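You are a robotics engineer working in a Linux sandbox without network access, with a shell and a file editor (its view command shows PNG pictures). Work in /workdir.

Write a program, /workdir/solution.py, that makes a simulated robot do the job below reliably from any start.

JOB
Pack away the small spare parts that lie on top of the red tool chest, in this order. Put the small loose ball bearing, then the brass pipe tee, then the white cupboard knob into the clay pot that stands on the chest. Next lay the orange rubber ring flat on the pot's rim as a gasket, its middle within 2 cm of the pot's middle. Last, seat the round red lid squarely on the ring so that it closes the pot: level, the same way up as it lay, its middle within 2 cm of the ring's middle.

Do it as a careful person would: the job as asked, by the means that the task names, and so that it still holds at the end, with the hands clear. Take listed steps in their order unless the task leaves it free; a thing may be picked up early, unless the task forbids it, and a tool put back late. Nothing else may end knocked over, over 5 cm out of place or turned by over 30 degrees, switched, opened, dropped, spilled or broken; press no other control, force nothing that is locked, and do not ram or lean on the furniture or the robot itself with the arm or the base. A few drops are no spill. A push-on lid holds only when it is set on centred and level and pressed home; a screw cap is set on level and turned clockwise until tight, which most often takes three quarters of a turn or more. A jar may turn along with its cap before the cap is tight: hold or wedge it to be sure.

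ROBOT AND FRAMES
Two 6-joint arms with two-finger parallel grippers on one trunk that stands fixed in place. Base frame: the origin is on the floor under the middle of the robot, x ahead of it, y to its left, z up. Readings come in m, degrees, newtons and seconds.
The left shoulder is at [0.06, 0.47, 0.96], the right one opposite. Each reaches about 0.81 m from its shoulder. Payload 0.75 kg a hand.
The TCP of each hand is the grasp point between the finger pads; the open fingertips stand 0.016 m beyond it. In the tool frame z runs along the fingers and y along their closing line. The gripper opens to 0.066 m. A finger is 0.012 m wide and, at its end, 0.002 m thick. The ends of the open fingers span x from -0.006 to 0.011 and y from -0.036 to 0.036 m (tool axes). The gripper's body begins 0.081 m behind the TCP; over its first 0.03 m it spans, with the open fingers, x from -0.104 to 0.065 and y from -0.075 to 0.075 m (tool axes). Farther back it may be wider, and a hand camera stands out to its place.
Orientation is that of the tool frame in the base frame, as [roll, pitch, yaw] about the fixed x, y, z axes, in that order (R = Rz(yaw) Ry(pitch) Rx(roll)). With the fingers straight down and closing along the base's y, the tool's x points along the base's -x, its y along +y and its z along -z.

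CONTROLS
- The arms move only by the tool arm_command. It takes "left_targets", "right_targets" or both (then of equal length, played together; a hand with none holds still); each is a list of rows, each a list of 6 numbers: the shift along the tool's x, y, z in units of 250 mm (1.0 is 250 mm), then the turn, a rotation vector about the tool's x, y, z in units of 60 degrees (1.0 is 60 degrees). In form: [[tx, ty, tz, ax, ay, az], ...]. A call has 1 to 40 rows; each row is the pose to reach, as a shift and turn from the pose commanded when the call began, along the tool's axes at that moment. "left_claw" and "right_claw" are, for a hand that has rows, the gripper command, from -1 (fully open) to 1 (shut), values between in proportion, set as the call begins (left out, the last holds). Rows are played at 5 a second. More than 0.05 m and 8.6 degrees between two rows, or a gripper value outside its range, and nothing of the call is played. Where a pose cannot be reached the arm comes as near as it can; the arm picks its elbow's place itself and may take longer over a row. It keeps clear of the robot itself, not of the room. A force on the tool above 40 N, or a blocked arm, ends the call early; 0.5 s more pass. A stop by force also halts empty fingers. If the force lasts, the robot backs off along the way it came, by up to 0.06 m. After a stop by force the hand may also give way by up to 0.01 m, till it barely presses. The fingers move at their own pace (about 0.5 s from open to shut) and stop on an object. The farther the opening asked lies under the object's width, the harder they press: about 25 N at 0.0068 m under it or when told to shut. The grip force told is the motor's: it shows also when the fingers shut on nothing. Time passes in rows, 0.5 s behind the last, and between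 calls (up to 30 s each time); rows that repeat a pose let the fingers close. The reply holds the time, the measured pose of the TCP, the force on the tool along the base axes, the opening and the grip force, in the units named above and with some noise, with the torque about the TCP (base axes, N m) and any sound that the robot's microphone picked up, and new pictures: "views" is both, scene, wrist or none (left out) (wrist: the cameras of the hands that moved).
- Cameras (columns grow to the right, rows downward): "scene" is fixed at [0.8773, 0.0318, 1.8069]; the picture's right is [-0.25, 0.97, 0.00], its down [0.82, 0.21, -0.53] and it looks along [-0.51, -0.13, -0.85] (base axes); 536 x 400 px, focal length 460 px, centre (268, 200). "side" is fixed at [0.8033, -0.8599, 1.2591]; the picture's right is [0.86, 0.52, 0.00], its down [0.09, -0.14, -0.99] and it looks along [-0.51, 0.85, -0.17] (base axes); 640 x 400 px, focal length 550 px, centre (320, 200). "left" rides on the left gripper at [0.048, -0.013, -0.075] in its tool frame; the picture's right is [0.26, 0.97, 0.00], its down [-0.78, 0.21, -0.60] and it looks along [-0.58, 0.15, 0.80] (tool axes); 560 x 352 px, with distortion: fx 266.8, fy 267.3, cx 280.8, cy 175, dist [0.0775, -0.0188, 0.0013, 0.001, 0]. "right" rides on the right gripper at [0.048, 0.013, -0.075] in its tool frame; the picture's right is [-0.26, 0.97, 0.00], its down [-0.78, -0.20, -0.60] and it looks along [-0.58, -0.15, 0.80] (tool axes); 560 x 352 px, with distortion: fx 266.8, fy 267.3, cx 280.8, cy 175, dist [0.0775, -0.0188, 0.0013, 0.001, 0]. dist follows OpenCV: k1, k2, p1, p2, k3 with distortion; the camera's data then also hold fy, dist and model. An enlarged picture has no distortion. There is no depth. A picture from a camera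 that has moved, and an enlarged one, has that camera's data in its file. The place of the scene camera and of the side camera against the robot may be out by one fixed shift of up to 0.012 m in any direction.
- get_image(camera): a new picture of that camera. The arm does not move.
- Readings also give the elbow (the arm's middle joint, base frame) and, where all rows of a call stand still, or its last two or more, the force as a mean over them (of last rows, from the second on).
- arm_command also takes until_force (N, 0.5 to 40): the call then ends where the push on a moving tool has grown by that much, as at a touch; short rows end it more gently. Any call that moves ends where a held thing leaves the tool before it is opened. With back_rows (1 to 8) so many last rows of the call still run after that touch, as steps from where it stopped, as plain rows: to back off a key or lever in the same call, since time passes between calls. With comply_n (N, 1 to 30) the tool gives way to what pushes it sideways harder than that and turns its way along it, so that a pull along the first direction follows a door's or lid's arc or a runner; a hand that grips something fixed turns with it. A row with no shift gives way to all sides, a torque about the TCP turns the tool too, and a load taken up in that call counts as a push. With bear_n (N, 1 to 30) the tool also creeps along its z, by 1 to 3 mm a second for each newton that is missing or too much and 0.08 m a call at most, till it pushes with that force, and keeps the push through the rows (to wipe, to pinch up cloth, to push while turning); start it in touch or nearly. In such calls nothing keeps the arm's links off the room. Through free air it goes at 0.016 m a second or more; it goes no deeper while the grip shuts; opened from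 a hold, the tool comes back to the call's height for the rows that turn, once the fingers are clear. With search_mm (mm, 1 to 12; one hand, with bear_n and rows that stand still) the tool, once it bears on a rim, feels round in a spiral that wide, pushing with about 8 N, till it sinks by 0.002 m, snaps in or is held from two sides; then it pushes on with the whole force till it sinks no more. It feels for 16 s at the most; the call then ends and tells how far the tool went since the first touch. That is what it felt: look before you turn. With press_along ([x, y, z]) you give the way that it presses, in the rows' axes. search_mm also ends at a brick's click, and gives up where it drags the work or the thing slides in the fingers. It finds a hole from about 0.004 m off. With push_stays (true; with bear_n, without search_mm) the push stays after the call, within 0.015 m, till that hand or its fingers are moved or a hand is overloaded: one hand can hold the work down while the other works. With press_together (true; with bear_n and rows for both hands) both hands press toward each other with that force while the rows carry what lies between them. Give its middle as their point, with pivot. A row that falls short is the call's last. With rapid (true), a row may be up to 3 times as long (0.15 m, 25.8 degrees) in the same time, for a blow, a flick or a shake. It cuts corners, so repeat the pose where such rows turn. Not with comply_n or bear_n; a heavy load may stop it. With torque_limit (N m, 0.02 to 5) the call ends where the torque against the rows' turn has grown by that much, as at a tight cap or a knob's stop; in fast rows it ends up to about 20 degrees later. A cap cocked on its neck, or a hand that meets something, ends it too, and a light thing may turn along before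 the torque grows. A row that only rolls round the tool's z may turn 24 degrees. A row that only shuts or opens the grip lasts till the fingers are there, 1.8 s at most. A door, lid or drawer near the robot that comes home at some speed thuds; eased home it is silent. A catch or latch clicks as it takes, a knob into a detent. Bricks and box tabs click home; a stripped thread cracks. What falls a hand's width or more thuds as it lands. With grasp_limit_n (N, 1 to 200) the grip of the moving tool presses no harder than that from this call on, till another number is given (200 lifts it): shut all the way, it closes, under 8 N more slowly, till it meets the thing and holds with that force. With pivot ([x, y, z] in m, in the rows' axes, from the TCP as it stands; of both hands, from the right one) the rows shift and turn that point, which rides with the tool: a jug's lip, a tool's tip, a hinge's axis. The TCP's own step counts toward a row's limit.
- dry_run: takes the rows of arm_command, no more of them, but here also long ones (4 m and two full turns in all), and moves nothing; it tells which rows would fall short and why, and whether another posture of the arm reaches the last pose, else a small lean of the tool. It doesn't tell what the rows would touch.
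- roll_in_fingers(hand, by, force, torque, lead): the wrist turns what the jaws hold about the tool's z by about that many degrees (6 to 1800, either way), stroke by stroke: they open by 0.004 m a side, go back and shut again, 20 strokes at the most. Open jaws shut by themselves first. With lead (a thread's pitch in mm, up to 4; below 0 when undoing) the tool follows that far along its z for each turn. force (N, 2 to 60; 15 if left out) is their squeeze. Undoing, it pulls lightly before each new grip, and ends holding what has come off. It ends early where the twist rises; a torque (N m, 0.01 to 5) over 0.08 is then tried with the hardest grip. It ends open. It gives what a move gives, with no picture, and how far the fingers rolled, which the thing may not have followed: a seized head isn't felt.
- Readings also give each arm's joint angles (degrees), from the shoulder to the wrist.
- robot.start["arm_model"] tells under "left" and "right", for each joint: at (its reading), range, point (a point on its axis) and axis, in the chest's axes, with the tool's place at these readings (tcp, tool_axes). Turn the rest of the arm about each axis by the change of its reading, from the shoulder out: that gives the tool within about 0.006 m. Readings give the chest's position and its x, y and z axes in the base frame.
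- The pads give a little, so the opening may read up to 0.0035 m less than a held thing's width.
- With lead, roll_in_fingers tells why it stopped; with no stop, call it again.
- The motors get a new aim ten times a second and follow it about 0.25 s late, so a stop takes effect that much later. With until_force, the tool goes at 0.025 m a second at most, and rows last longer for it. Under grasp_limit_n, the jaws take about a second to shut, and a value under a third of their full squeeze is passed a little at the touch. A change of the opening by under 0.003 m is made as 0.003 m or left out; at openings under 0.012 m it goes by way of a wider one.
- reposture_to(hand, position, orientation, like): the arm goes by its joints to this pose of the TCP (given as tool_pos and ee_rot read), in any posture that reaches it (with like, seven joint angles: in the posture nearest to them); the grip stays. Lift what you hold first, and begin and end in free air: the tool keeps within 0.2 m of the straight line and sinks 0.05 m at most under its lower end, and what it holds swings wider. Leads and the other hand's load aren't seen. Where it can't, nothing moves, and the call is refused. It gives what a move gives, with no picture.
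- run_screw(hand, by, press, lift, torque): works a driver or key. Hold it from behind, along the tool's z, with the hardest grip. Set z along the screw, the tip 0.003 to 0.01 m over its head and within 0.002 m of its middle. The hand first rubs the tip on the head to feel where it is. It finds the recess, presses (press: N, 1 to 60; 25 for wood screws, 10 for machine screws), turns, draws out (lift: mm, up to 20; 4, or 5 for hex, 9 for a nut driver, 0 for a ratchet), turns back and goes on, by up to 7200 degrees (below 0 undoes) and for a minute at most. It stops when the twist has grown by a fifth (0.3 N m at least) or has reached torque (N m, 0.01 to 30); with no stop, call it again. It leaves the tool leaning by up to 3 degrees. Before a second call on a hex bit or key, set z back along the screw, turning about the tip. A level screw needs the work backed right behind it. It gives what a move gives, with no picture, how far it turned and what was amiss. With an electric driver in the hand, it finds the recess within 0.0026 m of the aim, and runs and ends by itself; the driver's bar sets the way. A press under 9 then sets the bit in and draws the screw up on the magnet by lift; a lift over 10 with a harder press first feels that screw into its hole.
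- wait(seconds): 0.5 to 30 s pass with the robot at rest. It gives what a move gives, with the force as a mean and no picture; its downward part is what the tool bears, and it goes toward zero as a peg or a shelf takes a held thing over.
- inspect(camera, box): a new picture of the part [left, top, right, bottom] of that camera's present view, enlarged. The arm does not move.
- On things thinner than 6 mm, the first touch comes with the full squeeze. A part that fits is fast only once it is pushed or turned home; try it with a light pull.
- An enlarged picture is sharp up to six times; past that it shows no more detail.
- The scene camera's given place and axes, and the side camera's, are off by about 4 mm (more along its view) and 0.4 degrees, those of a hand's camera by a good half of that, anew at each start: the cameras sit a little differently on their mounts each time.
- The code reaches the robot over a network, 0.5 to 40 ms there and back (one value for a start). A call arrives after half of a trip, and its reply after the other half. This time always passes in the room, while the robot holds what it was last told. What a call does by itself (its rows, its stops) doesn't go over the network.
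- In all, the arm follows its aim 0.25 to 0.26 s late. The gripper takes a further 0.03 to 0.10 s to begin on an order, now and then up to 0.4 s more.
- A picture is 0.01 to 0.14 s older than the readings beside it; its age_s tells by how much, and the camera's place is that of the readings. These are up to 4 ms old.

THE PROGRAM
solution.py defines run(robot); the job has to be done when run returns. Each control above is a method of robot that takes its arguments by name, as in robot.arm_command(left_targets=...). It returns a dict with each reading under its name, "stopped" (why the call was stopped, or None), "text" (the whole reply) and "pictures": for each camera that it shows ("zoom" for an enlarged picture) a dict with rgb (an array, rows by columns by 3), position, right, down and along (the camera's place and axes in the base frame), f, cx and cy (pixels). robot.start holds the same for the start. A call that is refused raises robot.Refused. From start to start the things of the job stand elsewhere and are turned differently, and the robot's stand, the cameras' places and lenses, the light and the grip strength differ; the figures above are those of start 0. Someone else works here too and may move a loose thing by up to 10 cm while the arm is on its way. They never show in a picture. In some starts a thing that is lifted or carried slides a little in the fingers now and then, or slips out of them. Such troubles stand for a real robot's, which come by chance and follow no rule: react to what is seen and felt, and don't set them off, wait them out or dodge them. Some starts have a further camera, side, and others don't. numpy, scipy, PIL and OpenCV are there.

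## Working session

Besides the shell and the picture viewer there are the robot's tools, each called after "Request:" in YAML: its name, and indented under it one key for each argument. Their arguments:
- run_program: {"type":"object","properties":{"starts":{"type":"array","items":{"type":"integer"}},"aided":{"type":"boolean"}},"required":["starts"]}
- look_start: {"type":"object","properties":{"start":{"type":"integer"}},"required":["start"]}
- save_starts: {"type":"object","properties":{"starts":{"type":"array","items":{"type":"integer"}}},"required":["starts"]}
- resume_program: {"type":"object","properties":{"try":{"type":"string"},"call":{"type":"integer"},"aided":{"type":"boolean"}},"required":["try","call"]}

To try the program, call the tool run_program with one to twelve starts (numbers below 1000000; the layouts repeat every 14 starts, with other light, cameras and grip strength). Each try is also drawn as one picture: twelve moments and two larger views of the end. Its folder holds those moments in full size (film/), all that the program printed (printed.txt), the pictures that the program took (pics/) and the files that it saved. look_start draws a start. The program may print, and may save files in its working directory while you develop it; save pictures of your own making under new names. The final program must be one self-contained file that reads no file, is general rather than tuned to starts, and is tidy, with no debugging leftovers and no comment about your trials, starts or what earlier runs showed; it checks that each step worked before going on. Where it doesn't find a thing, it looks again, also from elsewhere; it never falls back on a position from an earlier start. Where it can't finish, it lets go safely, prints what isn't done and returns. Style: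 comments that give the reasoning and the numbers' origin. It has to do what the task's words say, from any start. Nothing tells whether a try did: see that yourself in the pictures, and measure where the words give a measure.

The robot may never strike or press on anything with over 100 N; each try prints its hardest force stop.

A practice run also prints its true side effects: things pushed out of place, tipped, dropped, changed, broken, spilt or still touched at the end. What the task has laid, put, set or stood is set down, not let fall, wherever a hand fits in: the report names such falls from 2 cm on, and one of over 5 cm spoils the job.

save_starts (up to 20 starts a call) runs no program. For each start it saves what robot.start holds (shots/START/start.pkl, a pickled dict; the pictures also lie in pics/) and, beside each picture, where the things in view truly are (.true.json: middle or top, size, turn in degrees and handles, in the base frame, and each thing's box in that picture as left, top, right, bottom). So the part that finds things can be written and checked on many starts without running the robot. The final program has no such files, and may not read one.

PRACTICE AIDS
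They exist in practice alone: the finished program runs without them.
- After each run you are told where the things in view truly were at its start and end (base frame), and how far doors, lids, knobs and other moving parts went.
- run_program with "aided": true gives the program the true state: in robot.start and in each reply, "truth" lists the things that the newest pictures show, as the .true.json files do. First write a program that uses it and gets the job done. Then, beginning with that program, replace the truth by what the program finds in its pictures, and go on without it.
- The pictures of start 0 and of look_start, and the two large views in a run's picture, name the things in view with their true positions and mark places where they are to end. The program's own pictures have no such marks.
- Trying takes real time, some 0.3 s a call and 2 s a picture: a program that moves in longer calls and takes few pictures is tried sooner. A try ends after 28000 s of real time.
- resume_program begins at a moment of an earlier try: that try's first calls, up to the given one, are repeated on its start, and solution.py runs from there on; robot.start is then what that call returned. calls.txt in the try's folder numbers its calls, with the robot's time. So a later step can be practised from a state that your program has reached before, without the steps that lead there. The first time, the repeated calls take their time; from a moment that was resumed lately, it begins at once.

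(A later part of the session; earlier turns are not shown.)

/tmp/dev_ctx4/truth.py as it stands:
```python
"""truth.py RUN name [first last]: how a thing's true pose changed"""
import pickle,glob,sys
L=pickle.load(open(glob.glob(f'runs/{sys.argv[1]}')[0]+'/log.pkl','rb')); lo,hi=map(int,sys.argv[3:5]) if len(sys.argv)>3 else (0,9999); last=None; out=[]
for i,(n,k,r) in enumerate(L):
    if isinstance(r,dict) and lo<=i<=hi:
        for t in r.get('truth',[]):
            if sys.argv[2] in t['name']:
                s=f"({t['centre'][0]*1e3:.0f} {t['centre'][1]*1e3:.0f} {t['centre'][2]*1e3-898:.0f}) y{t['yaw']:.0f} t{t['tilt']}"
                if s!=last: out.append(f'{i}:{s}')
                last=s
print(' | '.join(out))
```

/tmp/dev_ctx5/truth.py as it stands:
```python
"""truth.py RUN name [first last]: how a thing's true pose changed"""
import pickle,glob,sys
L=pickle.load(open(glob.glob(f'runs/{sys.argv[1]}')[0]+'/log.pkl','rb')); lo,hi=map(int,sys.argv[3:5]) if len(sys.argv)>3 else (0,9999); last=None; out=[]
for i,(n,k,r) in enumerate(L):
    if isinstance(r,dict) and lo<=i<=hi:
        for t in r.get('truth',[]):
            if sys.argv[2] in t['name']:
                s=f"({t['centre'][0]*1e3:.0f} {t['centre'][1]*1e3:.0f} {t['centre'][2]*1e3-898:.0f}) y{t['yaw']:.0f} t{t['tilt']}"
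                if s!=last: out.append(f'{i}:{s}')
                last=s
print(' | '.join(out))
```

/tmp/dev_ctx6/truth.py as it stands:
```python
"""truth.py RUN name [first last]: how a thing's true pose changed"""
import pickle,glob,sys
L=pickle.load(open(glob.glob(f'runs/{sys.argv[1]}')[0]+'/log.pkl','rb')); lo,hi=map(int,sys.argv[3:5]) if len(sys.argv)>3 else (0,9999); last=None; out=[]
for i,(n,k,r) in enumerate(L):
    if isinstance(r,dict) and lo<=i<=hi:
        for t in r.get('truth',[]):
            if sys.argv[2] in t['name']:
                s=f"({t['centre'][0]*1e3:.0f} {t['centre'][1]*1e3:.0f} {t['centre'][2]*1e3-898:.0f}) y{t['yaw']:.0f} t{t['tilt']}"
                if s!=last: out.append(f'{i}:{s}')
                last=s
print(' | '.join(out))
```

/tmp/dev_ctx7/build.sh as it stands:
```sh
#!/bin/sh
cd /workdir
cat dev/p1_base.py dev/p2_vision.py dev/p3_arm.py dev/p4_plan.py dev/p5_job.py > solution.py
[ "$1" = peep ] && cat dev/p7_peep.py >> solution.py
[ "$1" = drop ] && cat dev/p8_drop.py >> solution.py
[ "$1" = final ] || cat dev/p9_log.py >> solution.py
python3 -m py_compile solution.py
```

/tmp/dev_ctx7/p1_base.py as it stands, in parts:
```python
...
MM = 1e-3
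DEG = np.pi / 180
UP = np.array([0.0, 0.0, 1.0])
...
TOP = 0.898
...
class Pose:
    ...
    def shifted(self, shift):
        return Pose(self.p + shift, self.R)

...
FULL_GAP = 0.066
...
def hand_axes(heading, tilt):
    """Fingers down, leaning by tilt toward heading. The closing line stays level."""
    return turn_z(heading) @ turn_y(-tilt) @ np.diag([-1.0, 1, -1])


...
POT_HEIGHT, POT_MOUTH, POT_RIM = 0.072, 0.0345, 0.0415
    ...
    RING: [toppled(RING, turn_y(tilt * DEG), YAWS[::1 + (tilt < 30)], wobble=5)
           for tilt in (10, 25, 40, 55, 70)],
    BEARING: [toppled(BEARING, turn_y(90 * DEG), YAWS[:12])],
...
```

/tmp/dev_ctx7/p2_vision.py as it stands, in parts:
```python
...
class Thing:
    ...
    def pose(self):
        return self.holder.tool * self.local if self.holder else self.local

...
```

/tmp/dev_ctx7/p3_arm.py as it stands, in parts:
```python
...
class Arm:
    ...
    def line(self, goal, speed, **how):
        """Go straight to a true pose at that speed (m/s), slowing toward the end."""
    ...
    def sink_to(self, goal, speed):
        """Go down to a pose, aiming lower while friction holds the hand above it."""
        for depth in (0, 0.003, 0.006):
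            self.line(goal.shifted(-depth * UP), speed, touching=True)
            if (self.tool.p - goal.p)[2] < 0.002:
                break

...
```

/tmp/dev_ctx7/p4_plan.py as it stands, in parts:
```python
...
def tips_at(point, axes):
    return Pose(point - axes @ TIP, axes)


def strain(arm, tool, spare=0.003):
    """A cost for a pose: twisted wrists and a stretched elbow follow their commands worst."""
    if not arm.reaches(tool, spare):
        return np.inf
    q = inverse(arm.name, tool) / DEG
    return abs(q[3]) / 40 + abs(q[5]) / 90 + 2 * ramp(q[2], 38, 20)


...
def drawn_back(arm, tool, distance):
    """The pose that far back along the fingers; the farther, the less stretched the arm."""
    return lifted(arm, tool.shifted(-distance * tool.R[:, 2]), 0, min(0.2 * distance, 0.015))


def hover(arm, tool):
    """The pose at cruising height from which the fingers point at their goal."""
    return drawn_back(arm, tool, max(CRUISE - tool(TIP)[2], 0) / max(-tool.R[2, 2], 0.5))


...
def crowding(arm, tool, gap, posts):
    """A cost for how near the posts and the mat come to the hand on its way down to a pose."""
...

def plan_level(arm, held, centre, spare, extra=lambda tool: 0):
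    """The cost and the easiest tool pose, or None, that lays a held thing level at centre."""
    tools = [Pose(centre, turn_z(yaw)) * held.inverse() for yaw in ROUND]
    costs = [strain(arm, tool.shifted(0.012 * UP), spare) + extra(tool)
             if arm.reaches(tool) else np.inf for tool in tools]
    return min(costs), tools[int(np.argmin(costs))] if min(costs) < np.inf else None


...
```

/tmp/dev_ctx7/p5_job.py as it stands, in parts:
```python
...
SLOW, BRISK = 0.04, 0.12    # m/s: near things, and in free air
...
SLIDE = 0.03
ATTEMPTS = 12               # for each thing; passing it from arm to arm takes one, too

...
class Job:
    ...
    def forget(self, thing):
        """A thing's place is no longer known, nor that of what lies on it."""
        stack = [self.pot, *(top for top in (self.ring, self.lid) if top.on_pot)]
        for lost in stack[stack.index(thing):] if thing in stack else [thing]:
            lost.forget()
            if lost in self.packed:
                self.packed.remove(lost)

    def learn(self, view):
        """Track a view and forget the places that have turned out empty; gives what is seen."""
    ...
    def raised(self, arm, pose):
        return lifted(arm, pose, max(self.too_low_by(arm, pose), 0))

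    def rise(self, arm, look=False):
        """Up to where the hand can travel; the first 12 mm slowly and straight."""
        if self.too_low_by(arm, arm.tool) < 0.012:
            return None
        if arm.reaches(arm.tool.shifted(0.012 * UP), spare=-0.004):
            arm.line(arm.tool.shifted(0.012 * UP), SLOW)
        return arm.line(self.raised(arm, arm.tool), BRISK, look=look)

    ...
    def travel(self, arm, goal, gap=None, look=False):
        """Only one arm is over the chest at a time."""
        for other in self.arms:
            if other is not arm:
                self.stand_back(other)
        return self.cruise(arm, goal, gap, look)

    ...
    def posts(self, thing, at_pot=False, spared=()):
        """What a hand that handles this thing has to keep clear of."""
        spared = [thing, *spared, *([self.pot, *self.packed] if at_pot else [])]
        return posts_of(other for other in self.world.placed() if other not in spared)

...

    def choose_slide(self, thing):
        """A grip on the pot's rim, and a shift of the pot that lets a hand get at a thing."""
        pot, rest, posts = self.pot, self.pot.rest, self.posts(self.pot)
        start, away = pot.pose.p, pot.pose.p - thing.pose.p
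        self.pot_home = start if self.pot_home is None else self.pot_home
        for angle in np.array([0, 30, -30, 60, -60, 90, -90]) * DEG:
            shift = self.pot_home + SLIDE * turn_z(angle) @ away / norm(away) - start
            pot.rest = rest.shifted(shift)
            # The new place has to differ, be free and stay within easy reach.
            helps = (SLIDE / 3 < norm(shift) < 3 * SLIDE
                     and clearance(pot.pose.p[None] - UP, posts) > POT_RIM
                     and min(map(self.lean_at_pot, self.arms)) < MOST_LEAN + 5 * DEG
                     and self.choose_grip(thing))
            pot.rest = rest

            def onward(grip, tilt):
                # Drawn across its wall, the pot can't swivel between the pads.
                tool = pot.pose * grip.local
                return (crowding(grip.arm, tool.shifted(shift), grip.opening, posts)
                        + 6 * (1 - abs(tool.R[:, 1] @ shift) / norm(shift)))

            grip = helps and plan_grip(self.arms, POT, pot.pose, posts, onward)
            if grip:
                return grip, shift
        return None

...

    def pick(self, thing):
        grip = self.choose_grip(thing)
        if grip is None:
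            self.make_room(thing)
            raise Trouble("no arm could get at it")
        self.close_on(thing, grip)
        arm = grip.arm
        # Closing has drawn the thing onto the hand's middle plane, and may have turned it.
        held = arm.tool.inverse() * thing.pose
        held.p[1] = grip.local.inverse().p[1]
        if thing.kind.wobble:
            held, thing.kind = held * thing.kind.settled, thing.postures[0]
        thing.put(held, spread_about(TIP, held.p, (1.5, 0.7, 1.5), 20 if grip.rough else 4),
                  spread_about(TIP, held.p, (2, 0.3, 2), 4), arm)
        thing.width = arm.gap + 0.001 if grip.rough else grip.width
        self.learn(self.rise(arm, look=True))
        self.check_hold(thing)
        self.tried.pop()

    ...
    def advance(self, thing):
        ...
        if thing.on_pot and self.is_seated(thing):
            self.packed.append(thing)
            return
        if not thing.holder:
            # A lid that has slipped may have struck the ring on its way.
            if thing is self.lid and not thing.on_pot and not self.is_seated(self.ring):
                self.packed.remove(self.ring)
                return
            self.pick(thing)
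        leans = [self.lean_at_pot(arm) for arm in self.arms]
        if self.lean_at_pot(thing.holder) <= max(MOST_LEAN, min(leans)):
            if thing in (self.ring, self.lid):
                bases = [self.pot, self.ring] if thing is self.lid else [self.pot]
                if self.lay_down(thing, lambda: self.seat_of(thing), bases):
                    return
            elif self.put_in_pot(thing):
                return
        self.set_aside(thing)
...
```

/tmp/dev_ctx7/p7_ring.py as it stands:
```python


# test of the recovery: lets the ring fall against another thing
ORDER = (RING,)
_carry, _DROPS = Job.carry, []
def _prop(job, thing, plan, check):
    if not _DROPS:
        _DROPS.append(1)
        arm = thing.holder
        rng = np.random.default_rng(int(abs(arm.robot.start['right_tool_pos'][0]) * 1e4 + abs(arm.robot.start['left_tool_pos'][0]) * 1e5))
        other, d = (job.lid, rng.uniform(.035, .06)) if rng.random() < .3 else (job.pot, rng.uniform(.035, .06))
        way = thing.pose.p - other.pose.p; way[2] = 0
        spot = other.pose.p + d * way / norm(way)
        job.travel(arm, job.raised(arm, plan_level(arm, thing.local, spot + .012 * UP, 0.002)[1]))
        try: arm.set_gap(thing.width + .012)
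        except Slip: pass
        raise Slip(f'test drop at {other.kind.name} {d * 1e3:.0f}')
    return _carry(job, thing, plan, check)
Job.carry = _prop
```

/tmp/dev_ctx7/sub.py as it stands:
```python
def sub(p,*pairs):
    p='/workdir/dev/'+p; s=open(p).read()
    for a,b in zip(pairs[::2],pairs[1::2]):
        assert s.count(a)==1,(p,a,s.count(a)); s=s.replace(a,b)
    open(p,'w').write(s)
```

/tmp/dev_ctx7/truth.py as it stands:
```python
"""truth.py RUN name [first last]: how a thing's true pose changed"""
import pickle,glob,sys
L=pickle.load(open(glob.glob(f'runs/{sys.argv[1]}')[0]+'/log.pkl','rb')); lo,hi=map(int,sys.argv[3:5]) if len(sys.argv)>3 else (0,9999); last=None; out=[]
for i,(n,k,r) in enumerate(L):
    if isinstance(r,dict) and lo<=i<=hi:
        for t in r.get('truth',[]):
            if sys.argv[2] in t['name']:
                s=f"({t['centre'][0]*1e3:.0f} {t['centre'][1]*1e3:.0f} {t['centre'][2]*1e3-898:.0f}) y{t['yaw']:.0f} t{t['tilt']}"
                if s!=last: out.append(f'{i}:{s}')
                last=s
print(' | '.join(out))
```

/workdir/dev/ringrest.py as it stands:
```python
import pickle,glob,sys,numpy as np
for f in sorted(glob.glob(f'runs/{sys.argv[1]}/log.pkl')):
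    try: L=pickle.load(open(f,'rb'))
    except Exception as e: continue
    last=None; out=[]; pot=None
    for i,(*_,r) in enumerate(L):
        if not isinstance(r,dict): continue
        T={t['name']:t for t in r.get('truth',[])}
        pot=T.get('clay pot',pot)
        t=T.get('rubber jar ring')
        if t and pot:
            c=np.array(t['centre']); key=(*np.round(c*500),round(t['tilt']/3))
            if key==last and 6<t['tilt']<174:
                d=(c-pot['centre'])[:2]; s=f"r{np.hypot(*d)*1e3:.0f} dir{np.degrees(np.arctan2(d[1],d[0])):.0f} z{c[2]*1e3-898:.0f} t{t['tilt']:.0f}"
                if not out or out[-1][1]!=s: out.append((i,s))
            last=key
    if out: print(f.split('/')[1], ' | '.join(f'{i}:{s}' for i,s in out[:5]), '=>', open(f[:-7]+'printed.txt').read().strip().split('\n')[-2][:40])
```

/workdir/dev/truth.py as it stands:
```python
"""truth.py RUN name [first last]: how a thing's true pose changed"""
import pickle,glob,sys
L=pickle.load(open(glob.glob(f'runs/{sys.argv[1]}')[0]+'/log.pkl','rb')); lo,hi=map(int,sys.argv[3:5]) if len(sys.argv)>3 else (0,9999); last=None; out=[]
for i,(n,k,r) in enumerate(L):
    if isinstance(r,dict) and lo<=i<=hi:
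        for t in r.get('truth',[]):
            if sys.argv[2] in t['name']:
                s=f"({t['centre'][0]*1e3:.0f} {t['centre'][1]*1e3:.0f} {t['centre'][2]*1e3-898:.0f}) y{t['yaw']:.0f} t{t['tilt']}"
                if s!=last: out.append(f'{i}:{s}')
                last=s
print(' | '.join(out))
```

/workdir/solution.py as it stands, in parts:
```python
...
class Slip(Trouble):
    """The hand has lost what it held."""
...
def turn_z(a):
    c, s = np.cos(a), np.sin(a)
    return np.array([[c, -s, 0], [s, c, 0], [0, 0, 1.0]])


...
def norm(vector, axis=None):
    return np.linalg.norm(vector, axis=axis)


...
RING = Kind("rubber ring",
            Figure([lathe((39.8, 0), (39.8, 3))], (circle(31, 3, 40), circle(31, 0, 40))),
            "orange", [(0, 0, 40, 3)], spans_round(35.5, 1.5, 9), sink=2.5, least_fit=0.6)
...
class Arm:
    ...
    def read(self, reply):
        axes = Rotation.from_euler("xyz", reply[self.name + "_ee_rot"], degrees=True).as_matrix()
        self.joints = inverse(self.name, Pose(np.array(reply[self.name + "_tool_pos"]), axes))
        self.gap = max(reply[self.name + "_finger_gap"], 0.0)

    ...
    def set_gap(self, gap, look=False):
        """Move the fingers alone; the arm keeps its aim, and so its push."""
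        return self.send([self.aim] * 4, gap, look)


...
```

```bash
cd /workdir && python3 - <<'E'
import sys; sys.path.insert(0,'dev')
from sub import sub
sub('p1_base.py','for tilt in (10, 25, 40, 55, 70)],','for tilt in (10, 25, 40, 55, 70, 85)],')
sub('p4_plan.py','''def plan_level(arm,''','''def plan_sweep(arms, way, across, gap, posts):
    """The arm and the tool's poses that best take the fingertips' lowest corner along some points,
    the closing line within 30 degrees of across. None if no arm can."""
    best = (np.inf, None)
    for arm, side, skew, tilt in product(arms, (-90, 90), (0, -15, 15, -30, 30), range(-24, 45, 4)):
        axes = hand_axes(np.arctan2(across[1], across[0]) + (side + skew) * DEG, tilt * DEG)
        tools = [tips_at(point + 5 * MM * abs(axes[2, 0]) * UP, axes) for point in way]
        cost = (abs(tilt) + abs(skew)) / 10 + max(strain(arm, tool) for tool in tools)
        if cost < best[0]:
            cost += max(crowding(arm, tool, gap, posts) for tool in tools)
        if cost < best[0]:
            best = (cost, (arm, tools))
    return best[1]


def plan_level(arm,''')
sub('p5_job.py','''    def choose_slide(self, thing):''','''    def choose_walk(self, thing):
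        """For a ring that stands on edge with its top above the pot's rim: the arm and the tool's
        poses that walk it down away from the pot. None if it doesn't stand so, or no arm can."""
        own = thing.pose * thing.kind.settled
        normal = own.R[:, 2] * np.sign(own.R[:, 2] @ (thing.pose.p - self.pot.pose.p))
        # From 70 degrees on, its top stands 4 mm or more over the rim.
        if thing is not self.ring or abs(normal[2]) > np.cos(70 * DEG):
            return None
        level = np.sqrt(1 - normal[2] ** 2)
        out = (normal - normal[2] * UP) / level
        top, foot = (np.append(own.p[:2], TOP) + way * 0.04 * normal[2] * out for way in (-1, 1))
        over_rim = (POT_HEIGHT + 0.0015) * UP
        # 14 mm beyond its foot the inner finger has pushed it past the upright; at 76 mm the
        # fingers stand on either side of its wall as it lies. Where there is no room for that,
        # it has to sink the rest of the way by itself.
        past, flat = foot + 0.014 * out + over_rim, foot + 0.076 * out + 0.008 * UP
        return next(filter(None, (
            plan_sweep(self.arms, [top + over_rim, past, past + part * (flat - past)], out, FORK,
                       self.posts(thing, at_pot=True)) for part in (1, 0.7, 0.3))), None)

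    def choose_slide(self, thing):''')
sub('p5_job.py','''    def pick(self, thing):''','''    def walk_down(self, thing):
        """Lay a ring flat that stands on edge, as one lowers a ladder: the fingers straddle its
        top, the inner one pushes it off the pot, and it leans on the outer one on its way down.
        False if that can't be done."""
        for look_again in (True, False):
            walk = self.choose_walk(thing)
            if walk is None:
                return False
            if look_again:
                self.learn(self.travel(walk[0], hover(walk[0], walk[1][0]), FULL_GAP, look=True))
        arm, (straddle, *rest) = walk
        planned = self.pot.pose.p
        self.learn(self.travel(arm, hover(arm, straddle), FULL_GAP, look=True))
        self.learn(arm.line(drawn_back(arm, straddle, 0.02), SLOW, gap=FORK, look=True))
        shift = self.pot.pose.p - planned
        arm.sink_to(straddle.shifted(shift), SLOW)
        thing.forget()
        for tool in rest:
            arm.line(tool.shifted(shift), SLOW, touching=True)
        self.rise(arm)
        return True

    def pick(self, thing):''')
sub('p5_job.py','''                return
            self.pick(thing)''','''                return
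            if self.walk_down(thing):
                return
            self.pick(thing)''')
sub('p5_job.py','''ATTEMPTS = 12 ''','''FORK = 0.018                # the gap that straddles a ring on edge, with 7 mm to spare a side
ATTEMPTS = 12 ''')
E
dev/build.sh && Q='(lambda w: w and type("G",(),{"arm":w[0]}))(job.choose_walk(job.ring))' timeout 550 python3 dev/ringmap.py 85; timeout 200 python3 dev/ringmap.py 85
```

```text
(0.427, 0.072) 85 r45 l l l l l l l l l l r r  0.0s
(0.52, -0.052) 85 r45 r l l l r r r l r r r r  0.0s
(0.394, 0.135) 85 r45 l l l l l l l l l l l r  0.1s
(0.535, 0.045) 85 r45 l l l l l r l l l r r .  0.0s
(0.427, 0.072) 85 r45 . l l l l l l r r r r .  0.1s
(0.52, -0.052) 85 r45 . . . l l r r r r r r .  0.1s
(0.394, 0.135) 85 r45 l l l l l l l l l l r .  0.2s
(0.535, 0.045) 85 r45 . . . l l l l l r r . .  0.1s
```

```bash
cd /workdir && python3 - <<'E'
import sys,re; sys.path.insert(0,'dev')
from sub import sub
s=open('dev/p5_job.py').read()
a=s.index('    def choose_walk'); b=s.index('    def choose_slide')
s=s[:a]+'''    def choose_walk(self, thing):
        """For a ring that stands on edge: the arm and the tool's poses that walk it down, away
        from the pot. None if it doesn't stand so, or if no arm can."""
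        own = thing.pose * thing.kind.settled
        # From a tilt of 70 degrees on, its top stands 4 mm or more over the pot's rim.
        if thing is not self.ring or abs(own.R[2, 2]) > np.cos(70 * DEG):
            return None
        normal = own.R[:, 2] * np.copysign(1, own.R[:, 2] @ (thing.pose.p - self.pot.pose.p))
        out = np.append(normal[:2], 0) / norm(normal[:2])
        top, foot = (np.append(own.p[:2], TOP) + way * 0.04 * normal[2] * out for way in (-1, 1))
        over_rim = (POT_HEIGHT + 0.0015) * UP
        # 14 mm beyond its foot the inner finger has pushed it past the upright; at 76 mm the
        # fingers stand on either side of its wall as it lies. Where there is no room for that,
        # it has to sink the rest of the way by itself.
        past, flat = foot + 0.014 * out + over_rim, foot + 0.076 * out + 0.008 * UP
        return next(filter(None, (
            plan_sweep(self.arms, [top + over_rim, past, past + part * (flat - past)], out, FORK,
                       self.posts(thing, at_pot=True)) for part in (1, 0.7, 0.3))), None)

'''+s[b:]
a=s.index('    def walk_down'); b=s.index('    def pick(')
s=s[:a]+'''    def walk_down(self, thing, arm, tools):
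        """Lay a ring flat that stands on edge, as one lowers a ladder: the fingers straddle its
        top, the inner one pushes it off the pot, and it leans on the outer one on its way down."""
        planned = thing.pose.p
        self.learn(self.travel(arm, hover(arm, tools[0]), FULL_GAP, look=True))
        self.learn(arm.line(drawn_back(arm, tools[0], 0.02), SLOW, gap=FORK, look=True))
        shift = (thing.pose.p - planned) * [1, 1, 0]
        thing.forget()
        arm.sink_to(tools[0].shifted(shift), SLOW)
        for tool in tools[1:]:
            arm.line(tool.shifted(shift), SLOW, touching=True)
        self.rise(arm)

'''+s[b:]
open('dev/p5_job.py','w').write(s)
sub('p5_job.py','''            if self.walk_down(thing):
                return
''','''            walk = self.choose_walk(thing)
            if walk:
                self.walk_down(thing, *walk)
                return
''')
open('dev/p7_ring.py','w').write('''

# test of the recovery: lets the ring fall against the pot
ORDER = (RING,)
ATTEMPTS = 16
_carry, _DROPS = Job.carry, []
def _prop(job, thing, plan, check):
    import sys
    if len(_DROPS) < 2 and sys._getframe(1).f_locals.get('bases'):
        _DROPS.append(1)
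        arm = thing.holder
        rng = np.random.default_rng(len(_DROPS) + int(abs(arm.robot.start['right_tool_pos'][0]) * 1e4 + abs(arm.robot.start['left_tool_pos'][0]) * 1e5))
        d = rng.uniform(.036, .056)
        way = thing.pose.p - job.pot.pose.p; way[2] = 0
        spot = job.pot.pose.p + d * turn_z(rng.uniform(-50, 50) * DEG) @ way / norm(way)
        tool = plan_level(arm, thing.local, spot + .09 * UP, 0.002)[1]
        if tool:
            job.travel(arm, job.raised(arm, tool))
            try: arm.set_gap(thing.width + .012)
            except Slip: pass
            raise Slip(f'test drop {d * 1e3:.0f}')
    return _carry(job, thing, plan, check)
Job.carry = _prop
_walk = Job.walk_down
def _say(job, thing, *a):
    own = thing.pose * thing.kind.settled
    print(f'walk at call {len(_LOG)}: tilt {np.degrees(np.arccos(own.R[2, 2])):.0f} r {norm((own.p - job.pot.pose.p)[:2]) * 1e3:.0f}')
    _walk(job, thing, *a)
Job.walk_down = _say
''')
s=open('dev/build.sh').read()
if 'p7_ring' not in s: open('dev/build.sh','w').write(s.replace('[ "$1" = drop ]','[ "$1" = ring ] && cat dev/p7_ring.py >> solution.py\n[ "$1" = drop ]'))
E
dev/build.sh ring && tail -5 solution.py | cut -c1-100
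```

```text
    t0 = _time.time()
    try: _run(_Rec(robot))
    except Exception: print(_tb.format_exc()[-700:])
    finally:
        _pk.dump(_LOG, open('log.pkl', 'wb')); print('calls', len(_LOG), 'real', round(_time.time() 
```

Request:
run_program:
  starts: [300,301,302,303,304,305,306,307]
  aided: true

```text
start 300: the program ran to its end; ended at 169 s after 68 calls; force stops 0; side effects: none; picture: runs/022_start300/film.png
truly, at the start (base frame, m): ball bearing middle [0.323, -0.148, 0.903], turned 8.0 degrees; clay pot middle [0.486, -0.06, 0.934], turned 90.0 degrees; pipe tee middle [0.477, -0.145, 0.907], turned -46.0 degrees; cupboard knob middle [0.416, -0.186, 0.91], turned 115.0 degrees; rubber jar ring middle [0.529, 0.202, 0.899], turned -110.0 degrees; spare jar lid middle [0.413, 0.164, 0.903], turned 53.0 degrees; bearing block middle [0.466, -0.32, 0.935], turned -98.0 degrees; tool chest spanners drawer middle [0.453, -0.08, 0.817], slid to 0.0 (shut 0.0, open 0.304)
truly, at the end (base frame, m): ball bearing middle [0.323, -0.148, 0.903], turned 8.0 degrees; clay pot middle [0.487, -0.06, 0.934], turned 90.0 degrees; pipe tee middle [0.477, -0.145, 0.907], turned -46.0 degrees; cupboard knob middle [0.416, -0.186, 0.91], turned 115.0 degrees; rubber jar ring middle [0.486, -0.06, 0.971], turned -61.0 degrees; spare jar lid middle [0.413, 0.164, 0.903], turned 53.0 degrees; bearing block middle [0.466, -0.32, 0.935], turned -98.0 degrees
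truly, parts that move: tool chest spanners drawer slides from 0 (shut) to 304 (open) mm: 0 at the start, 0 to 0 on the way, 0 at the end; tool chest sockets drawer slides from 0 (shut) to 304 (open) mm: 0 at the start, 0 to 0 on the way, 0 at the end; tool chest drivers drawer slides from 0 (shut) to 304 (open) mm: 0 at the start, 0 to 0 on the way, 0 at the end; tool chest pliers drawer slides from 0 (shut) to 304 (open) mm: 0 at the start, 0 to 0 on the way, 0 at the end; tool chest clamps drawer slides from 0 (shut) to 304 (open) mm: 0 at the start, 0 to 0 on the way, 0 at the end
rubber ring: test drop 37
rubber ring: it is not seen where it was
The three parts are in the pot, and ring and lid close it.
calls 69 real 344 cpu 43

start 301: the program ran to its end; ended at 146 s after 75 calls; force stops 1, the hardest at 40 N; side effects: none; picture: runs/022_start301/film.png
truly, at the start (base frame, m): ball bearing middle [0.474, -0.167, 0.903], turned -81.0 degrees; clay pot middle [0.521, -0.052, 0.934], turned -122.0 degrees; pipe tee middle [0.551, -0.169, 0.907], turned 6.0 degrees; cupboard knob middle [0.436, -0.07, 0.91], turned -106.0 degrees; rubber jar ring middle [0.664, 0.21, 0.899], turned -131.0 degrees; spare jar lid middle [0.415, 0.169, 0.903], turned 97.0 degrees; bearing block middle [0.54, -0.27, 0.935], turned -98.0 degrees; tool chest spanners drawer middle [0.503, -0.03, 0.817], slid to 0.0 (shut 0.0, open 0.304)
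truly, at the end (base frame, m): ball bearing middle [0.474, -0.167, 0.903], turned -81.0 degrees; clay pot middle [0.522, -0.053, 0.934], turned -121.0 degrees; pipe tee middle [0.551, -0.169, 0.907], turned 6.0 degrees; cupboard knob middle [0.435, -0.071, 0.91], turned -106.0 degrees; rubber jar ring middle [0.522, -0.052, 0.971], turned 139.0 degrees; spare jar lid middle [0.415, 0.169, 0.903], turned 97.0 degrees
truly, parts that move: tool chest spanners drawer slides from 0 (shut) to 304 (open) mm: 0 at the start, 0 to 0 on the way, 0 at the end; tool chest clamps drawer slides from 0 (shut) to 304 (open) mm: 0 at the start, 0 to 0 on the way, 0 at the end; tool chest sockets drawer slides from 0 (shut) to 304 (open) mm: 0 at the start, 0 to 0 on the way, 0 at the end; tool chest drivers drawer slides from 0 (shut) to 304 (open) mm: 0 at the start, 0 to 0 on the way, 0 at the end; tool chest pliers drawer slides from 0 (shut) to 304 (open) mm: 0 at the start, 0 to 0 on the way, 0 at the end
rubber ring: test drop 46
rubber ring: test drop 49
The three parts are in the pot, and ring and lid close it.
calls 76 real 287 cpu 12

start 302: the program ran to its end; ended at 109 s after 58 calls; force stops 0; side effects: none; picture: runs/022_start302/film.png
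truly, at the start (base frame, m): ball bearing middle [0.313, -0.078, 0.903], turned -159.0 degrees; clay pot middle [0.494, -0.033, 0.934], turned 2.0 degrees; pipe tee middle [0.368, -0.026, 0.907], turned -160.0 degrees; cupboard knob middle [0.331, 0.074, 0.91], turned -94.0 degrees; rubber jar ring middle [0.511, 0.176, 0.899], turned 64.0 degrees; spare jar lid middle [0.393, 0.219, 0.903], turned 140.0 degrees; bearing block middle [0.39, -0.212, 0.935], turned -98.0 degrees; tool chest spanners drawer middle [0.453, 0.07, 0.817], slid to 0.0 (shut 0.0, open 0.304); tool chest sockets drawer middle [0.45, 0.07, 0.747], slid to 0.0 (shut 0.0, open 0.304)
truly, at the end (base frame, m): ball bearing middle [0.313, -0.078, 0.903], turned -159.0 degrees; clay pot middle [0.494, -0.033, 0.934], turned 2.0 degrees; pipe tee middle [0.368, -0.026, 0.907], turned -160.0 degrees; cupboard knob middle [0.331, 0.074, 0.91], turned -94.0 degrees; rubber jar ring middle [0.495, -0.034, 0.971], turned 6.0 degrees; spare jar lid middle [0.393, 0.219, 0.903], turned 140.0 degrees
truly, parts that move: tool chest spanners drawer slides from 0 (shut) to 304 (open) mm: 0 at the start, 0 to 0 on the way, 0 at the end; tool chest sockets drawer slides from 0 (shut) to 304 (open) mm: 0 at the start, 0 to 0 on the way, 0 at the end
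rubber ring: test drop 39
rubber ring: test drop 51
The three parts are in the pot, and ring and lid close it.
calls 59 real 207 cpu 10

start 303: the program ran to its end; ended at 97 s after 56 calls; force stops 0; side effects: none; picture: runs/022_start303/film.png
truly, at the start (base frame, m): ball bearing middle [0.332, -0.051, 0.903], turned 111.0 degrees; clay pot middle [0.462, 0.027, 0.934], turned 163.0 degrees; pipe tee middle [0.498, -0.098, 0.907], turned 153.0 degrees; cupboard knob middle [0.317, 0.012, 0.91], turned 158.0 degrees; rubber jar ring middle [0.48, 0.244, 0.899], turned 158.0 degrees; spare jar lid middle [0.316, 0.197, 0.903], turned -83.0 degrees; combination spanner middle [0.379, 0.227, 0.814], turned -89.0 degrees; combination spanner middle [0.38, 0.057, 0.814], turned -90.0 degrees; bearing block middle [0.39, -0.166, 0.935], turned -98.0 degrees; tool chest spanners drawer middle [0.453, 0.02, 0.817], slid to 0.0 (shut 0.0, open 0.304)
truly, at the end (base frame, m): ball bearing middle [0.332, -0.051, 0.903], turned 111.0 degrees; clay pot middle [0.467, 0.017, 0.934], turned 165.0 degrees; pipe tee middle [0.498, -0.098, 0.907], turned 153.0 degrees; cupboard knob middle [0.317, 0.012, 0.91], turned 158.0 degrees; rubber jar ring middle [0.467, 0.017, 0.971], turned 155.0 degrees; spare jar lid middle [0.316, 0.197, 0.903], turned -83.0 degrees
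truly, parts that move: tool chest spanners drawer slides from 0 (shut) to 304 (open) mm: 0 at the start, 0 to 0 on the way, 0 at the end; tool chest sockets drawer slides from 0 (shut) to 304 (open) mm: 0 at the start, 0 to 0 on the way, 0 at the end
rubber ring: test drop 39
rubber ring: test drop 39
The three parts are in the pot, and ring and lid close it.
calls 57 real 188 cpu 10

start 304: the program ran to its end; ended at 103 s after 59 calls; force stops 0; side effects: none; picture: runs/022_start304/film.png
truly, at the start (base frame, m): ball bearing middle [0.321, -0.086, 0.903], turned 103.0 degrees; clay pot middle [0.503, -0.008, 0.934], turned 4.0 degrees; pipe tee middle [0.485, -0.115, 0.907], turned 51.0 degrees; cupboard knob middle [0.372, -0.014, 0.91], turned 31.0 degrees; rubber jar ring middle [0.663, 0.222, 0.899], turned -147.0 degrees; spare jar lid middle [0.519, 0.258, 0.903], turned 44.0 degrees; bearing block middle [0.472, -0.22, 0.935], turned -98.0 degrees; tool chest spanners drawer middle [0.453, 0.02, 0.817], slid to 0.0 (shut 0.0, open 0.304)
truly, at the end (base frame, m): ball bearing middle [0.321, -0.086, 0.903], turned 103.0 degrees; clay pot middle [0.504, -0.019, 0.934], turned 13.0 degrees; pipe tee middle [0.485, -0.115, 0.907], turned 51.0 degrees; cupboard knob middle [0.372, -0.014, 0.91], turned 31.0 degrees; rubber jar ring middle [0.504, -0.021, 0.971], turned -74.0 degrees; spare jar lid middle [0.519, 0.258, 0.903], turned 44.0 degrees
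truly, parts that move: tool chest spanners drawer slides from 0 (shut) to 304 (open) mm: 0 at the start, 0 to 0 on the way, 0 at the end
rubber ring: test drop 53
rubber ring: test drop 39
The three parts are in the pot, and ring and lid close it.
calls 60 real 203 cpu 12

start 305: the program ran to its end; ended at 96 s after 55 calls; force stops 0; side effects: none; picture: runs/022_start305/film.png
truly, at the start (base frame, m): ball bearing middle [0.334, 0.008, 0.903], turned -5.0 degrees; clay pot middle [0.433, 0.047, 0.934], turned -92.0 degrees; pipe tee middle [0.464, -0.069, 0.907], turned 37.0 degrees; cupboard knob middle [0.37, -0.059, 0.91], turned 93.0 degrees; rubber jar ring middle [0.601, 0.089, 0.899], turned 76.0 degrees; spare jar lid middle [0.387, 0.255, 0.903], turned 14.0 degrees; bearing block middle [0.448, -0.22, 0.935], turned -98.0 degrees; tool chest spanners drawer middle [0.453, 0.02, 0.817], slid to 0.0 (shut 0.0, open 0.304)
truly, at the end (base frame, m): ball bearing middle [0.334, 0.008, 0.903], turned -5.0 degrees; clay pot middle [0.43, 0.049, 0.934], turned -87.0 degrees; pipe tee middle [0.464, -0.069, 0.907], turned 37.0 degrees; cupboard knob middle [0.37, -0.059, 0.91], turned 93.0 degrees; rubber jar ring middle [0.431, 0.049, 0.971], turned 16.0 degrees; spare jar lid middle [0.387, 0.255, 0.903], turned 14.0 degrees
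truly, parts that move: tool chest spanners drawer slides from 0 (shut) to 304 (open) mm: 0 at the start, 0 to 0 on the way, 0 at the end
rubber ring: test drop 51
rubber ring: test drop 46
The three parts are in the pot, and ring and lid close it.
calls 56 real 187 cpu 11

start 306: the program ran to its end; ended at 169 s after 62 calls; force stops 0; side effects: none; picture: runs/022_start306/film.png
truly, at the start (base frame, m): ball bearing middle [0.311, 0.011, 0.903], turned -130.0 degrees; clay pot middle [0.394, 0.135, 0.934], turned 98.0 degrees; pipe tee middle [0.488, 0.027, 0.907], turned -124.0 degrees; cupboard knob middle [0.381, 0.025, 0.91], turned -160.0 degrees; rubber jar ring middle [0.636, 0.211, 0.899], turned -73.0 degrees; spare jar lid middle [0.5, 0.191, 0.903], turned 10.0 degrees
truly, at the end (base frame, m): ball bearing middle [0.311, 0.011, 0.903], turned -130.0 degrees; clay pot middle [0.394, 0.135, 0.934], turned 99.0 degrees; pipe tee middle [0.488, 0.027, 0.907], turned -124.0 degrees; cupboard knob middle [0.381, 0.025, 0.91], turned -160.0 degrees; rubber jar ring middle [0.394, 0.135, 0.971], turned 102.0 degrees; spare jar lid middle [0.501, 0.193, 0.903], turned 10.0 degrees
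rubber ring: test drop 41
rubber ring: it lies otherwise than the grip was planned for
rubber ring: test drop 50
The three parts are in the pot, and ring and lid close it.
calls 63 real 366 cpu 65

start 307: the program ran to its end; ended at 174 s after 75 calls; force stops 0; side effects: none; picture: runs/022_start307/film.png
truly, at the start (base frame, m): ball bearing middle [0.458, -0.024, 0.903], turned 13.0 degrees; clay pot middle [0.427, 0.072, 0.934], turned 9.0 degrees; pipe tee middle [0.452, -0.082, 0.907], turned 169.0 degrees; cupboard knob middle [0.344, 0.098, 0.91], turned -123.0 degrees; rubber jar ring middle [0.484, 0.331, 0.899], turned 34.0 degrees; spare jar lid middle [0.332, 0.274, 0.903], turned -15.0 degrees; combination spanner middle [0.38, 0.107, 0.814], turned -90.0 degrees; combination spanner middle [0.379, 0.277, 0.814], turned -89.0 degrees; tool chest spanners drawer middle [0.453, 0.07, 0.817], slid to 0.0 (shut 0.0, open 0.304); bearing block middle [0.39, -0.139, 0.935], turned -98.0 degrees; combination spanner middle [0.381, -0.073, 0.814], turned -90.0 degrees
truly, at the end (base frame, m): ball bearing middle [0.458, -0.024, 0.903], turned 13.0 degrees; clay pot middle [0.427, 0.072, 0.934], turned 9.0 degrees; pipe tee middle [0.452, -0.082, 0.907], turned 169.0 degrees; cupboard knob middle [0.344, 0.098, 0.91], turned -123.0 degrees; rubber jar ring middle [0.427, 0.072, 0.971], turned -174.0 degrees; spare jar lid middle [0.332, 0.274, 0.903], turned -15.0 degrees
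truly, parts that move: tool chest spanners drawer slides from 0 (shut) to 304 (open) mm: 0 at the start, 0 to 0 on the way, 0 at the end; tool chest sockets drawer slides from 0 (shut) to 304 (open) mm: 0 at the start, 0 to 0 on the way, 0 at the end; tool chest drivers drawer slides from 0 (shut) to 304 (open) mm: 0 at the start, 0 to 0 on the way, 0 at the end
rubber ring: test drop 52
rubber ring: the fingers do not get down beside it
rubber ring: test drop 52
rubber ring: it lies otherwise than the grip was planned for
walk at call 44: tilt 89 r 42
The three parts are in the pot, and ring and lid close it.
calls 76 real 361 cpu 56
```

```bash
cd /workdir && python3 dev/ringrest.py '022*' | cut -c1-220; for s in 300 303 304 306 307; do echo "== $s"; python3 dev/truth.py 022_start$s ring | cut -c1-900; done; for s in 303 304; do python3 dev/truth.py 022_start$s pot; done
```

```text
022_start306 17:r91 dir21 z9 t169 => The three parts are in the pot, and ring
022_start307 39:r41 dir72 z41 t91 => The three parts are in the pot, and ring
== 300
0:(323 -148 5) y8 t0 | 0:(529 202 1) y-110 t0 | 0:(466 -320 37) y-98 t0 | 1:(323 -148 5) y8 t0 | 1:(529 202 1) y-110 t0 | 1:(466 -320 37) y-98 t0 | 2:(323 -148 5) y8 t0 | 2:(529 202 1) y-110 t0 | 2:(466 -320 37) y-98 t0 | 3:(323 -148 5) y8 t0 | 3:(529 202 1) y-110 t0 | 3:(466 -320 37) y-98 t0 | 4:(323 -148 5) y8 t0 | 4:(529 202 1) y-110 t0 | 4:(466 -320 37) y-98 t0 | 5:(323 -148 5) y8 t0 | 5:(529 202 1) y-110 t0 | 5:(466 -320 37) y-98 t0 | 6:(323 -148 5) y8 t0 | 6:(529 202 1) y-110 t0 | 6:(466 -320 37) y-98 t0 | 7:(323 -148 5) y8 t0 | 7:(529 202 1) y-110 t0 | 7:(466 -320 37) y-98 t0 | 8:(323 -148 5) y8 t0 | 8:(529 202 1) y-110 t0 | 8:(466 -320 37) y-98 t0 | 9:(323 -148 5) y8 t0 | 9:(529 202 1) y-110 t0 | 9:(466 -320 37) y-98 t0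 | 10:(323 -148 5) y8 t0 | 10:(529 202 1) y-110 t0 | 10:(466 -320 37) y-98 t0 | 11:(323 -148 5) y8 t0 | 11:(529 202 1) y-110 t0 | 11:(466 -320 37) y-98 t0 | 12:(32
== 303
0:(332 -51 5) y111 t0 | 0:(480 244 1) y158 t0 | 0:(390 -166 37) y-98 t0 | 1:(332 -51 5) y111 t0 | 1:(480 244 1) y158 t0 | 1:(390 -166 37) y-98 t0 | 2:(332 -51 5) y111 t0 | 2:(480 244 1) y158 t0 | 3:(332 -51 5) y111 t0 | 3:(480 244 1) y158 t0 | 4:(332 -51 5) y111 t0 | 4:(480 244 1) y158 t0 | 5:(332 -51 5) y111 t0 | 5:(480 244 1) y158 t0 | 6:(332 -51 5) y111 t0 | 6:(480 244 1) y158 t0 | 7:(332 -51 5) y111 t0 | 7:(480 244 1) y158 t0 | 7:(390 -166 37) y-98 t0 | 8:(332 -51 5) y111 t0 | 8:(480 244 1) y158 t0 | 8:(390 -166 37) y-98 t0 | 9:(332 -51 5) y111 t0 | 9:(480 244 1) y158 t0 | 9:(390 -166 37) y-98 t0 | 10:(332 -51 5) y111 t0 | 10:(480 244 1) y158 t0 | 10:(390 -166 37) y-98 t0 | 11:(332 -51 5) y111 t0 | 11:(480 244 1) y158 t0 | 11:(390 -166 37) y-98 t0 | 12:(332 -51 5) y111 t0 | 12:(487 245 2) y153 t0 | 12:(390 -166 37) y-98 t0 | 13:(332 -51 5) y111 t0 | 13:(485 248 12) y153 t1 | 13:(390 
== 304
0:(321 -86 5) y103 t0 | 0:(663 222 1) y-147 t0 | 0:(472 -220 37) y-98 t0 | 1:(321 -86 5) y103 t0 | 1:(663 222 1) y-147 t0 | 1:(472 -220 37) y-98 t0 | 2:(321 -86 5) y103 t0 | 2:(663 222 1) y-147 t0 | 3:(321 -86 5) y103 t0 | 3:(663 222 1) y-147 t0 | 4:(321 -86 5) y103 t0 | 4:(663 222 1) y-147 t0 | 5:(321 -86 5) y103 t0 | 5:(663 222 1) y-147 t0 | 6:(321 -86 5) y103 t0 | 6:(663 222 1) y-147 t0 | 7:(321 -86 5) y103 t0 | 7:(663 222 1) y-147 t0 | 8:(321 -86 5) y103 t0 | 8:(663 222 1) y-147 t0 | 9:(321 -86 5) y103 t0 | 9:(663 222 1) y-147 t0 | 10:(321 -86 5) y103 t0 | 10:(663 222 1) y-147 t0 | 11:(321 -86 5) y103 t0 | 11:(663 222 1) y-147 t0 | 12:(321 -86 5) y103 t0 | 12:(663 222 1) y-147 t0 | 13:(321 -86 5) y103 t0 | 13:(663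 222 1) y-147 t0 | 14:(321 -86 5) y103 t0 | 14:(663 222 1) y-147 t0 | 15:(321 -86 5) y103 t0 | 15:(665 218 2) y-143 t0 | 16:(321 -86 5) y103 t0 | 16:(665 219 7) y-143 t1 | 1
== 306
0:(311 11 5) y-130 t0 | 0:(636 211 1) y-73 t0 | 1:(311 11 5) y-130 t0 | 1:(636 211 1) y-73 t0 | 2:(311 11 5) y-130 t0 | 2:(636 211 1) y-73 t0 | 3:(311 11 5) y-130 t0 | 3:(636 211 1) y-73 t0 | 4:(311 11 5) y-130 t0 | 4:(636 211 1) y-73 t0 | 5:(311 11 5) y-130 t0 | 5:(636 211 1) y-73 t0 | 6:(311 11 5) y-130 t0 | 6:(636 211 1) y-73 t0 | 7:(311 11 5) y-130 t0 | 7:(636 211 1) y-73 t0 | 7:(469 -120 37) y-98 t0 | 8:(311 11 5) y-130 t0 | 8:(636 211 1) y-73 t0 | 8:(469 -120 37) y-98 t0 | 9:(311 11 5) y-130 t0 | 9:(636 211 1) y-73 t0 | 9:(469 -120 37) y-98 t0 | 10:(311 11 5) y-130 t0 | 10:(636 211 1) y-73 t0 | 10:(469 -120 37) y-98 t0 | 11:(311 11 5) y-130 t0 | 11:(636 211 1) y-73 t0 | 11:(469 -120 37) y-98 t0 | 12:(311 11 5) y-130 t0 | 12:(638 215 1) y-73 t0 | 12:(469 -120 37) y-98 t0 | 13:(311 11 5) y-130 t0 | 13:(637 216 10) y-74 t1 | 13:(469 -120 37) y-98 t0 | 14:(311 11 5) y-130 t0 | 14:(637 
== 307
0:(458 -24 5) y13 t0 | 0:(484 331 1) y34 t0 | 0:(390 -139 37) y-98 t0 | 1:(458 -24 5) y13 t0 | 1:(484 331 1) y34 t0 | 1:(390 -139 37) y-98 t0 | 2:(458 -24 5) y13 t0 | 2:(484 331 1) y34 t0 | 3:(458 -24 5) y13 t0 | 3:(484 331 1) y34 t0 | 4:(458 -24 5) y13 t0 | 4:(484 331 1) y34 t0 | 5:(458 -24 5) y13 t0 | 5:(484 331 1) y34 t0 | 6:(458 -24 5) y13 t0 | 6:(484 331 1) y34 t0 | 7:(458 -24 5) y13 t0 | 7:(484 331 1) y34 t0 | 8:(458 -24 5) y13 t0 | 8:(484 331 1) y34 t0 | 9:(458 -24 5) y13 t0 | 9:(484 331 1) y34 t0 | 10:(458 -24 5) y13 t0 | 10:(484 331 1) y34 t0 | 11:(458 -24 5) y13 t0 | 11:(484 331 1) y34 t0 | 12:(458 -24 5) y13 t0 | 12:(486 331 2) y36 t0 | 13:(458 -24 5) y13 t0 | 13:(485 332 13) y36 t1 | 14:(458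 -24 5) y13 t0 | 14:(484 332 32) y36 t1 | 15:(458 -24 5) y13 t0 | 15:(465 109 95) y64 t0 | 15:(390 -139 37) y-98 t0 | 16:(458 -24 5) y13 t0 | 16:(504 145 1) y-159 t180 | 16:(390 -139 37) y
0:(462 27 36) y163 t0 | 39:(464 23 36) y163 t0 | 41:(467 17 36) y164 t0 | 48:(466 17 36) y165 t0 | 50:(467 17 36) y165 t0
0:(503 -8 36) y4 t0 | 42:(503 -9 36) y4 t0 | 43:(504 -19 36) y13 t0
```

```bash
cd /workdir && for s in 300 303 304 307; do echo "== $s"; python3 dev/truth.py 022_start$s "jar ring" 14 70| cut -c1-1300; done
```

```text
== 300
14:(529 202 1) y-110 t0 | 16:(536 203 2) y-119 t0 | 17:(537 202 15) y-119 t0 | 18:(537 201 34) y-119 t1 | 19:(339 -4 30) y-152 t1 | 20:(340 -2 16) y-152 t1 | 21:(341 -4 9) y-152 t1 | 22:(340 -3 2) y-152 t1 | 23:(340 -3 1) y-152 t0 | 34:(339 -1 2) y-151 t0 | 35:(338 -1 8) y-151 t1 | 36:(337 -1 31) y-151 t1 | 37:(456 -41 97) y-168 t0 | 38:(430 -6 1) y-72 t180 | 52:(432 -5 2) y-71 t180 | 53:(431 -5 13) y-70 t179 | 54:(430 -7 96) y-70 t180 | 55:(486 -59 91) y-62 t180 | 57:(487 -61 86) y-61 t179 | 59:(486 -62 80) y-61 t180 | 60:(486 -60 74) y-61 t180 | 62:(486 -60 73) y-61 t180
== 303
14:(486 248 32) y153 t1 | 15:(466 68 96) y137 t2 | 16:(471 119 1) y-149 t180 | 25:(466 118 2) y-156 t180 | 26:(464 119 8) y-156 t179 | 27:(465 119 93) y-156 t179 | 28:(450 64 94) y-156 t177 | 29:(427 87 1) y168 t0 | 39:(430 84 2) y162 t0 | 40:(429 84 11) y161 t1 | 41:(428 85 94) y161 t1 | 42:(464 19 95) y155 t0 | 44:(467 16 86) y155 t1 | 46:(467 17 83) y155 t1 | 47:(467 18 79) y155 t1 | 48:(467 17 74) y155 t1 | 50:(467 17 73) y155 t0
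== 304
14:(663 222 1) y-147 t0 | 15:(665 218 2) y-143 t0 | 16:(665 219 7) y-143 t1 | 17:(664 219 29) y-143 t1 | 18:(514 44 99) y-166 t1 | 28:(535 80 2) y138 t179 | 29:(534 80 9) y138 t178 | 30:(535 81 92) y138 t178 | 31:(487 29 96) y135 t179 | 32:(479 58 1) y-75 t0 | 41:(482 56 2) y-73 t0 | 42:(480 56 10) y-73 t1 | 43:(480 56 93) y-73 t1 | 44:(504 -17 98) y-74 t1 | 46:(507 -20 86) y-74 t1 | 48:(503 -22 77) y-74 t0 | 49:(505 -18 77) y-74 t0 | 50:(502 -19 79) y-74 t0 | 51:(504 -21 75) y-74 t1 | 53:(504 -21 73) y-74 t0
== 307
14:(484 332 32) y36 t1 | 15:(465 109 95) y64 t0 | 16:(504 145 1) y-159 t180 | 34:(506 146 2) y-156 t180 | 35:(505 148 12) y-155 t179 | 36:(505 148 90) y-155 t179 | 37:(441 124 92) y171 t180 | 38:(440 111 41) y164 t91 | 47:(440 126 38) y164 t71 | 48:(447 152 1) y165 t0 | 57:(447 151 2) y166 t0 | 58:(445 151 10) y166 t1 | 59:(445 151 94) y167 t1 | 60:(427 74 95) y-174 t1 | 62:(428 71 86) y-174 t2 | 64:(426 73 78) y-175 t1 | 65:(426 75 80) y-174 t1 | 66:(428 71 81) y-174 t2 | 67:(427 72 75) y-174 t1 | 69:(427 72 73) y-174 t0
```

```bash
cd /workdir && python3 dev/replay.py 022_start307 38 52 2>&1 | grep -v "miss" | cut -c1-200 | tail -40
```

```text
Traceback (most recent call last):
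  File "sol", line 2003, in attempt
  File "sol", line 1984, in advance
  File "sol", line 2072, in _say
NameError: name '_LOG' is not defined
rubber ring: test drop 52
rubber ring: the fingers do not get down beside it
38 left 4 rows tip (463.0 156.4 89.7) tilt 1 gap 20.6 F [22.4, -17.3, 5.7] pot(31.8 79.4) 
rubber ring: test drop 52
39 left 4 rows tip (460.9 156.8 101.3) tilt 0 gap 20.6 F [-17.1, 14.4, -9.7] pot(29.7 79.8) 
40 left 3 rows tip (460.7 156.4 122.0) tilt 1 gap 20.6 F [-22.0, 18.3, -11.3] pot(29.5 79.4) 
  41 view scene blk+0.92 pot+0.86 lid+0.70 
  41 view scene blk+0.92 pot+0.86 ?+0.90 lid+0.80 
  41 view scene blk+0.92 pot+0.86 ?+0.89 lid+0.80 
  41 view scene blk+0.92 pot+0.86 ??0.10 lid+0.70 
  41 view scene blk+0.92 pot+0.86 ??0.37 lid+0.80 
  41 view scene blk+0.92 pot+0.86 ?+0.89 lid+0.80 
  41 view scene blk+0.92 pot+0.86 ??0.12 lid+0.80 
42 left 20 rows tip (451.9 179.8 119.3) tilt 22 gap 66.1 F [2.4, -2.3, 5.5] None(10.1 52.5) 
  42 view left ??0.04 pot?0.58 lid+0.78 
  42 view left ?+0.57 pot?0.67 lid+0.78 
  42 view left pot?0.57 lid+0.78 ?-0.01 
  42 view left ?+0.92 pot?0.73 lid+0.78 
  42 view left pot?0.57 lid+0.76 ??0.00 
  42 view left pot?0.50 lid+0.78 ?-0.03 
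  42 view left pot?0.57 lid+0.78 ??0.00 
rubber ring: it lies otherwise than the grip was planned for
  43 view scene blk+0.95 pot+0.88 ?+0.86 lid+0.75 
44 left 23 rows tip (439.5 121.0 119.6) tilt 0 gap 66.1 F [24.9, -22.5, 10.8] None(-4.6 5.9) 
```

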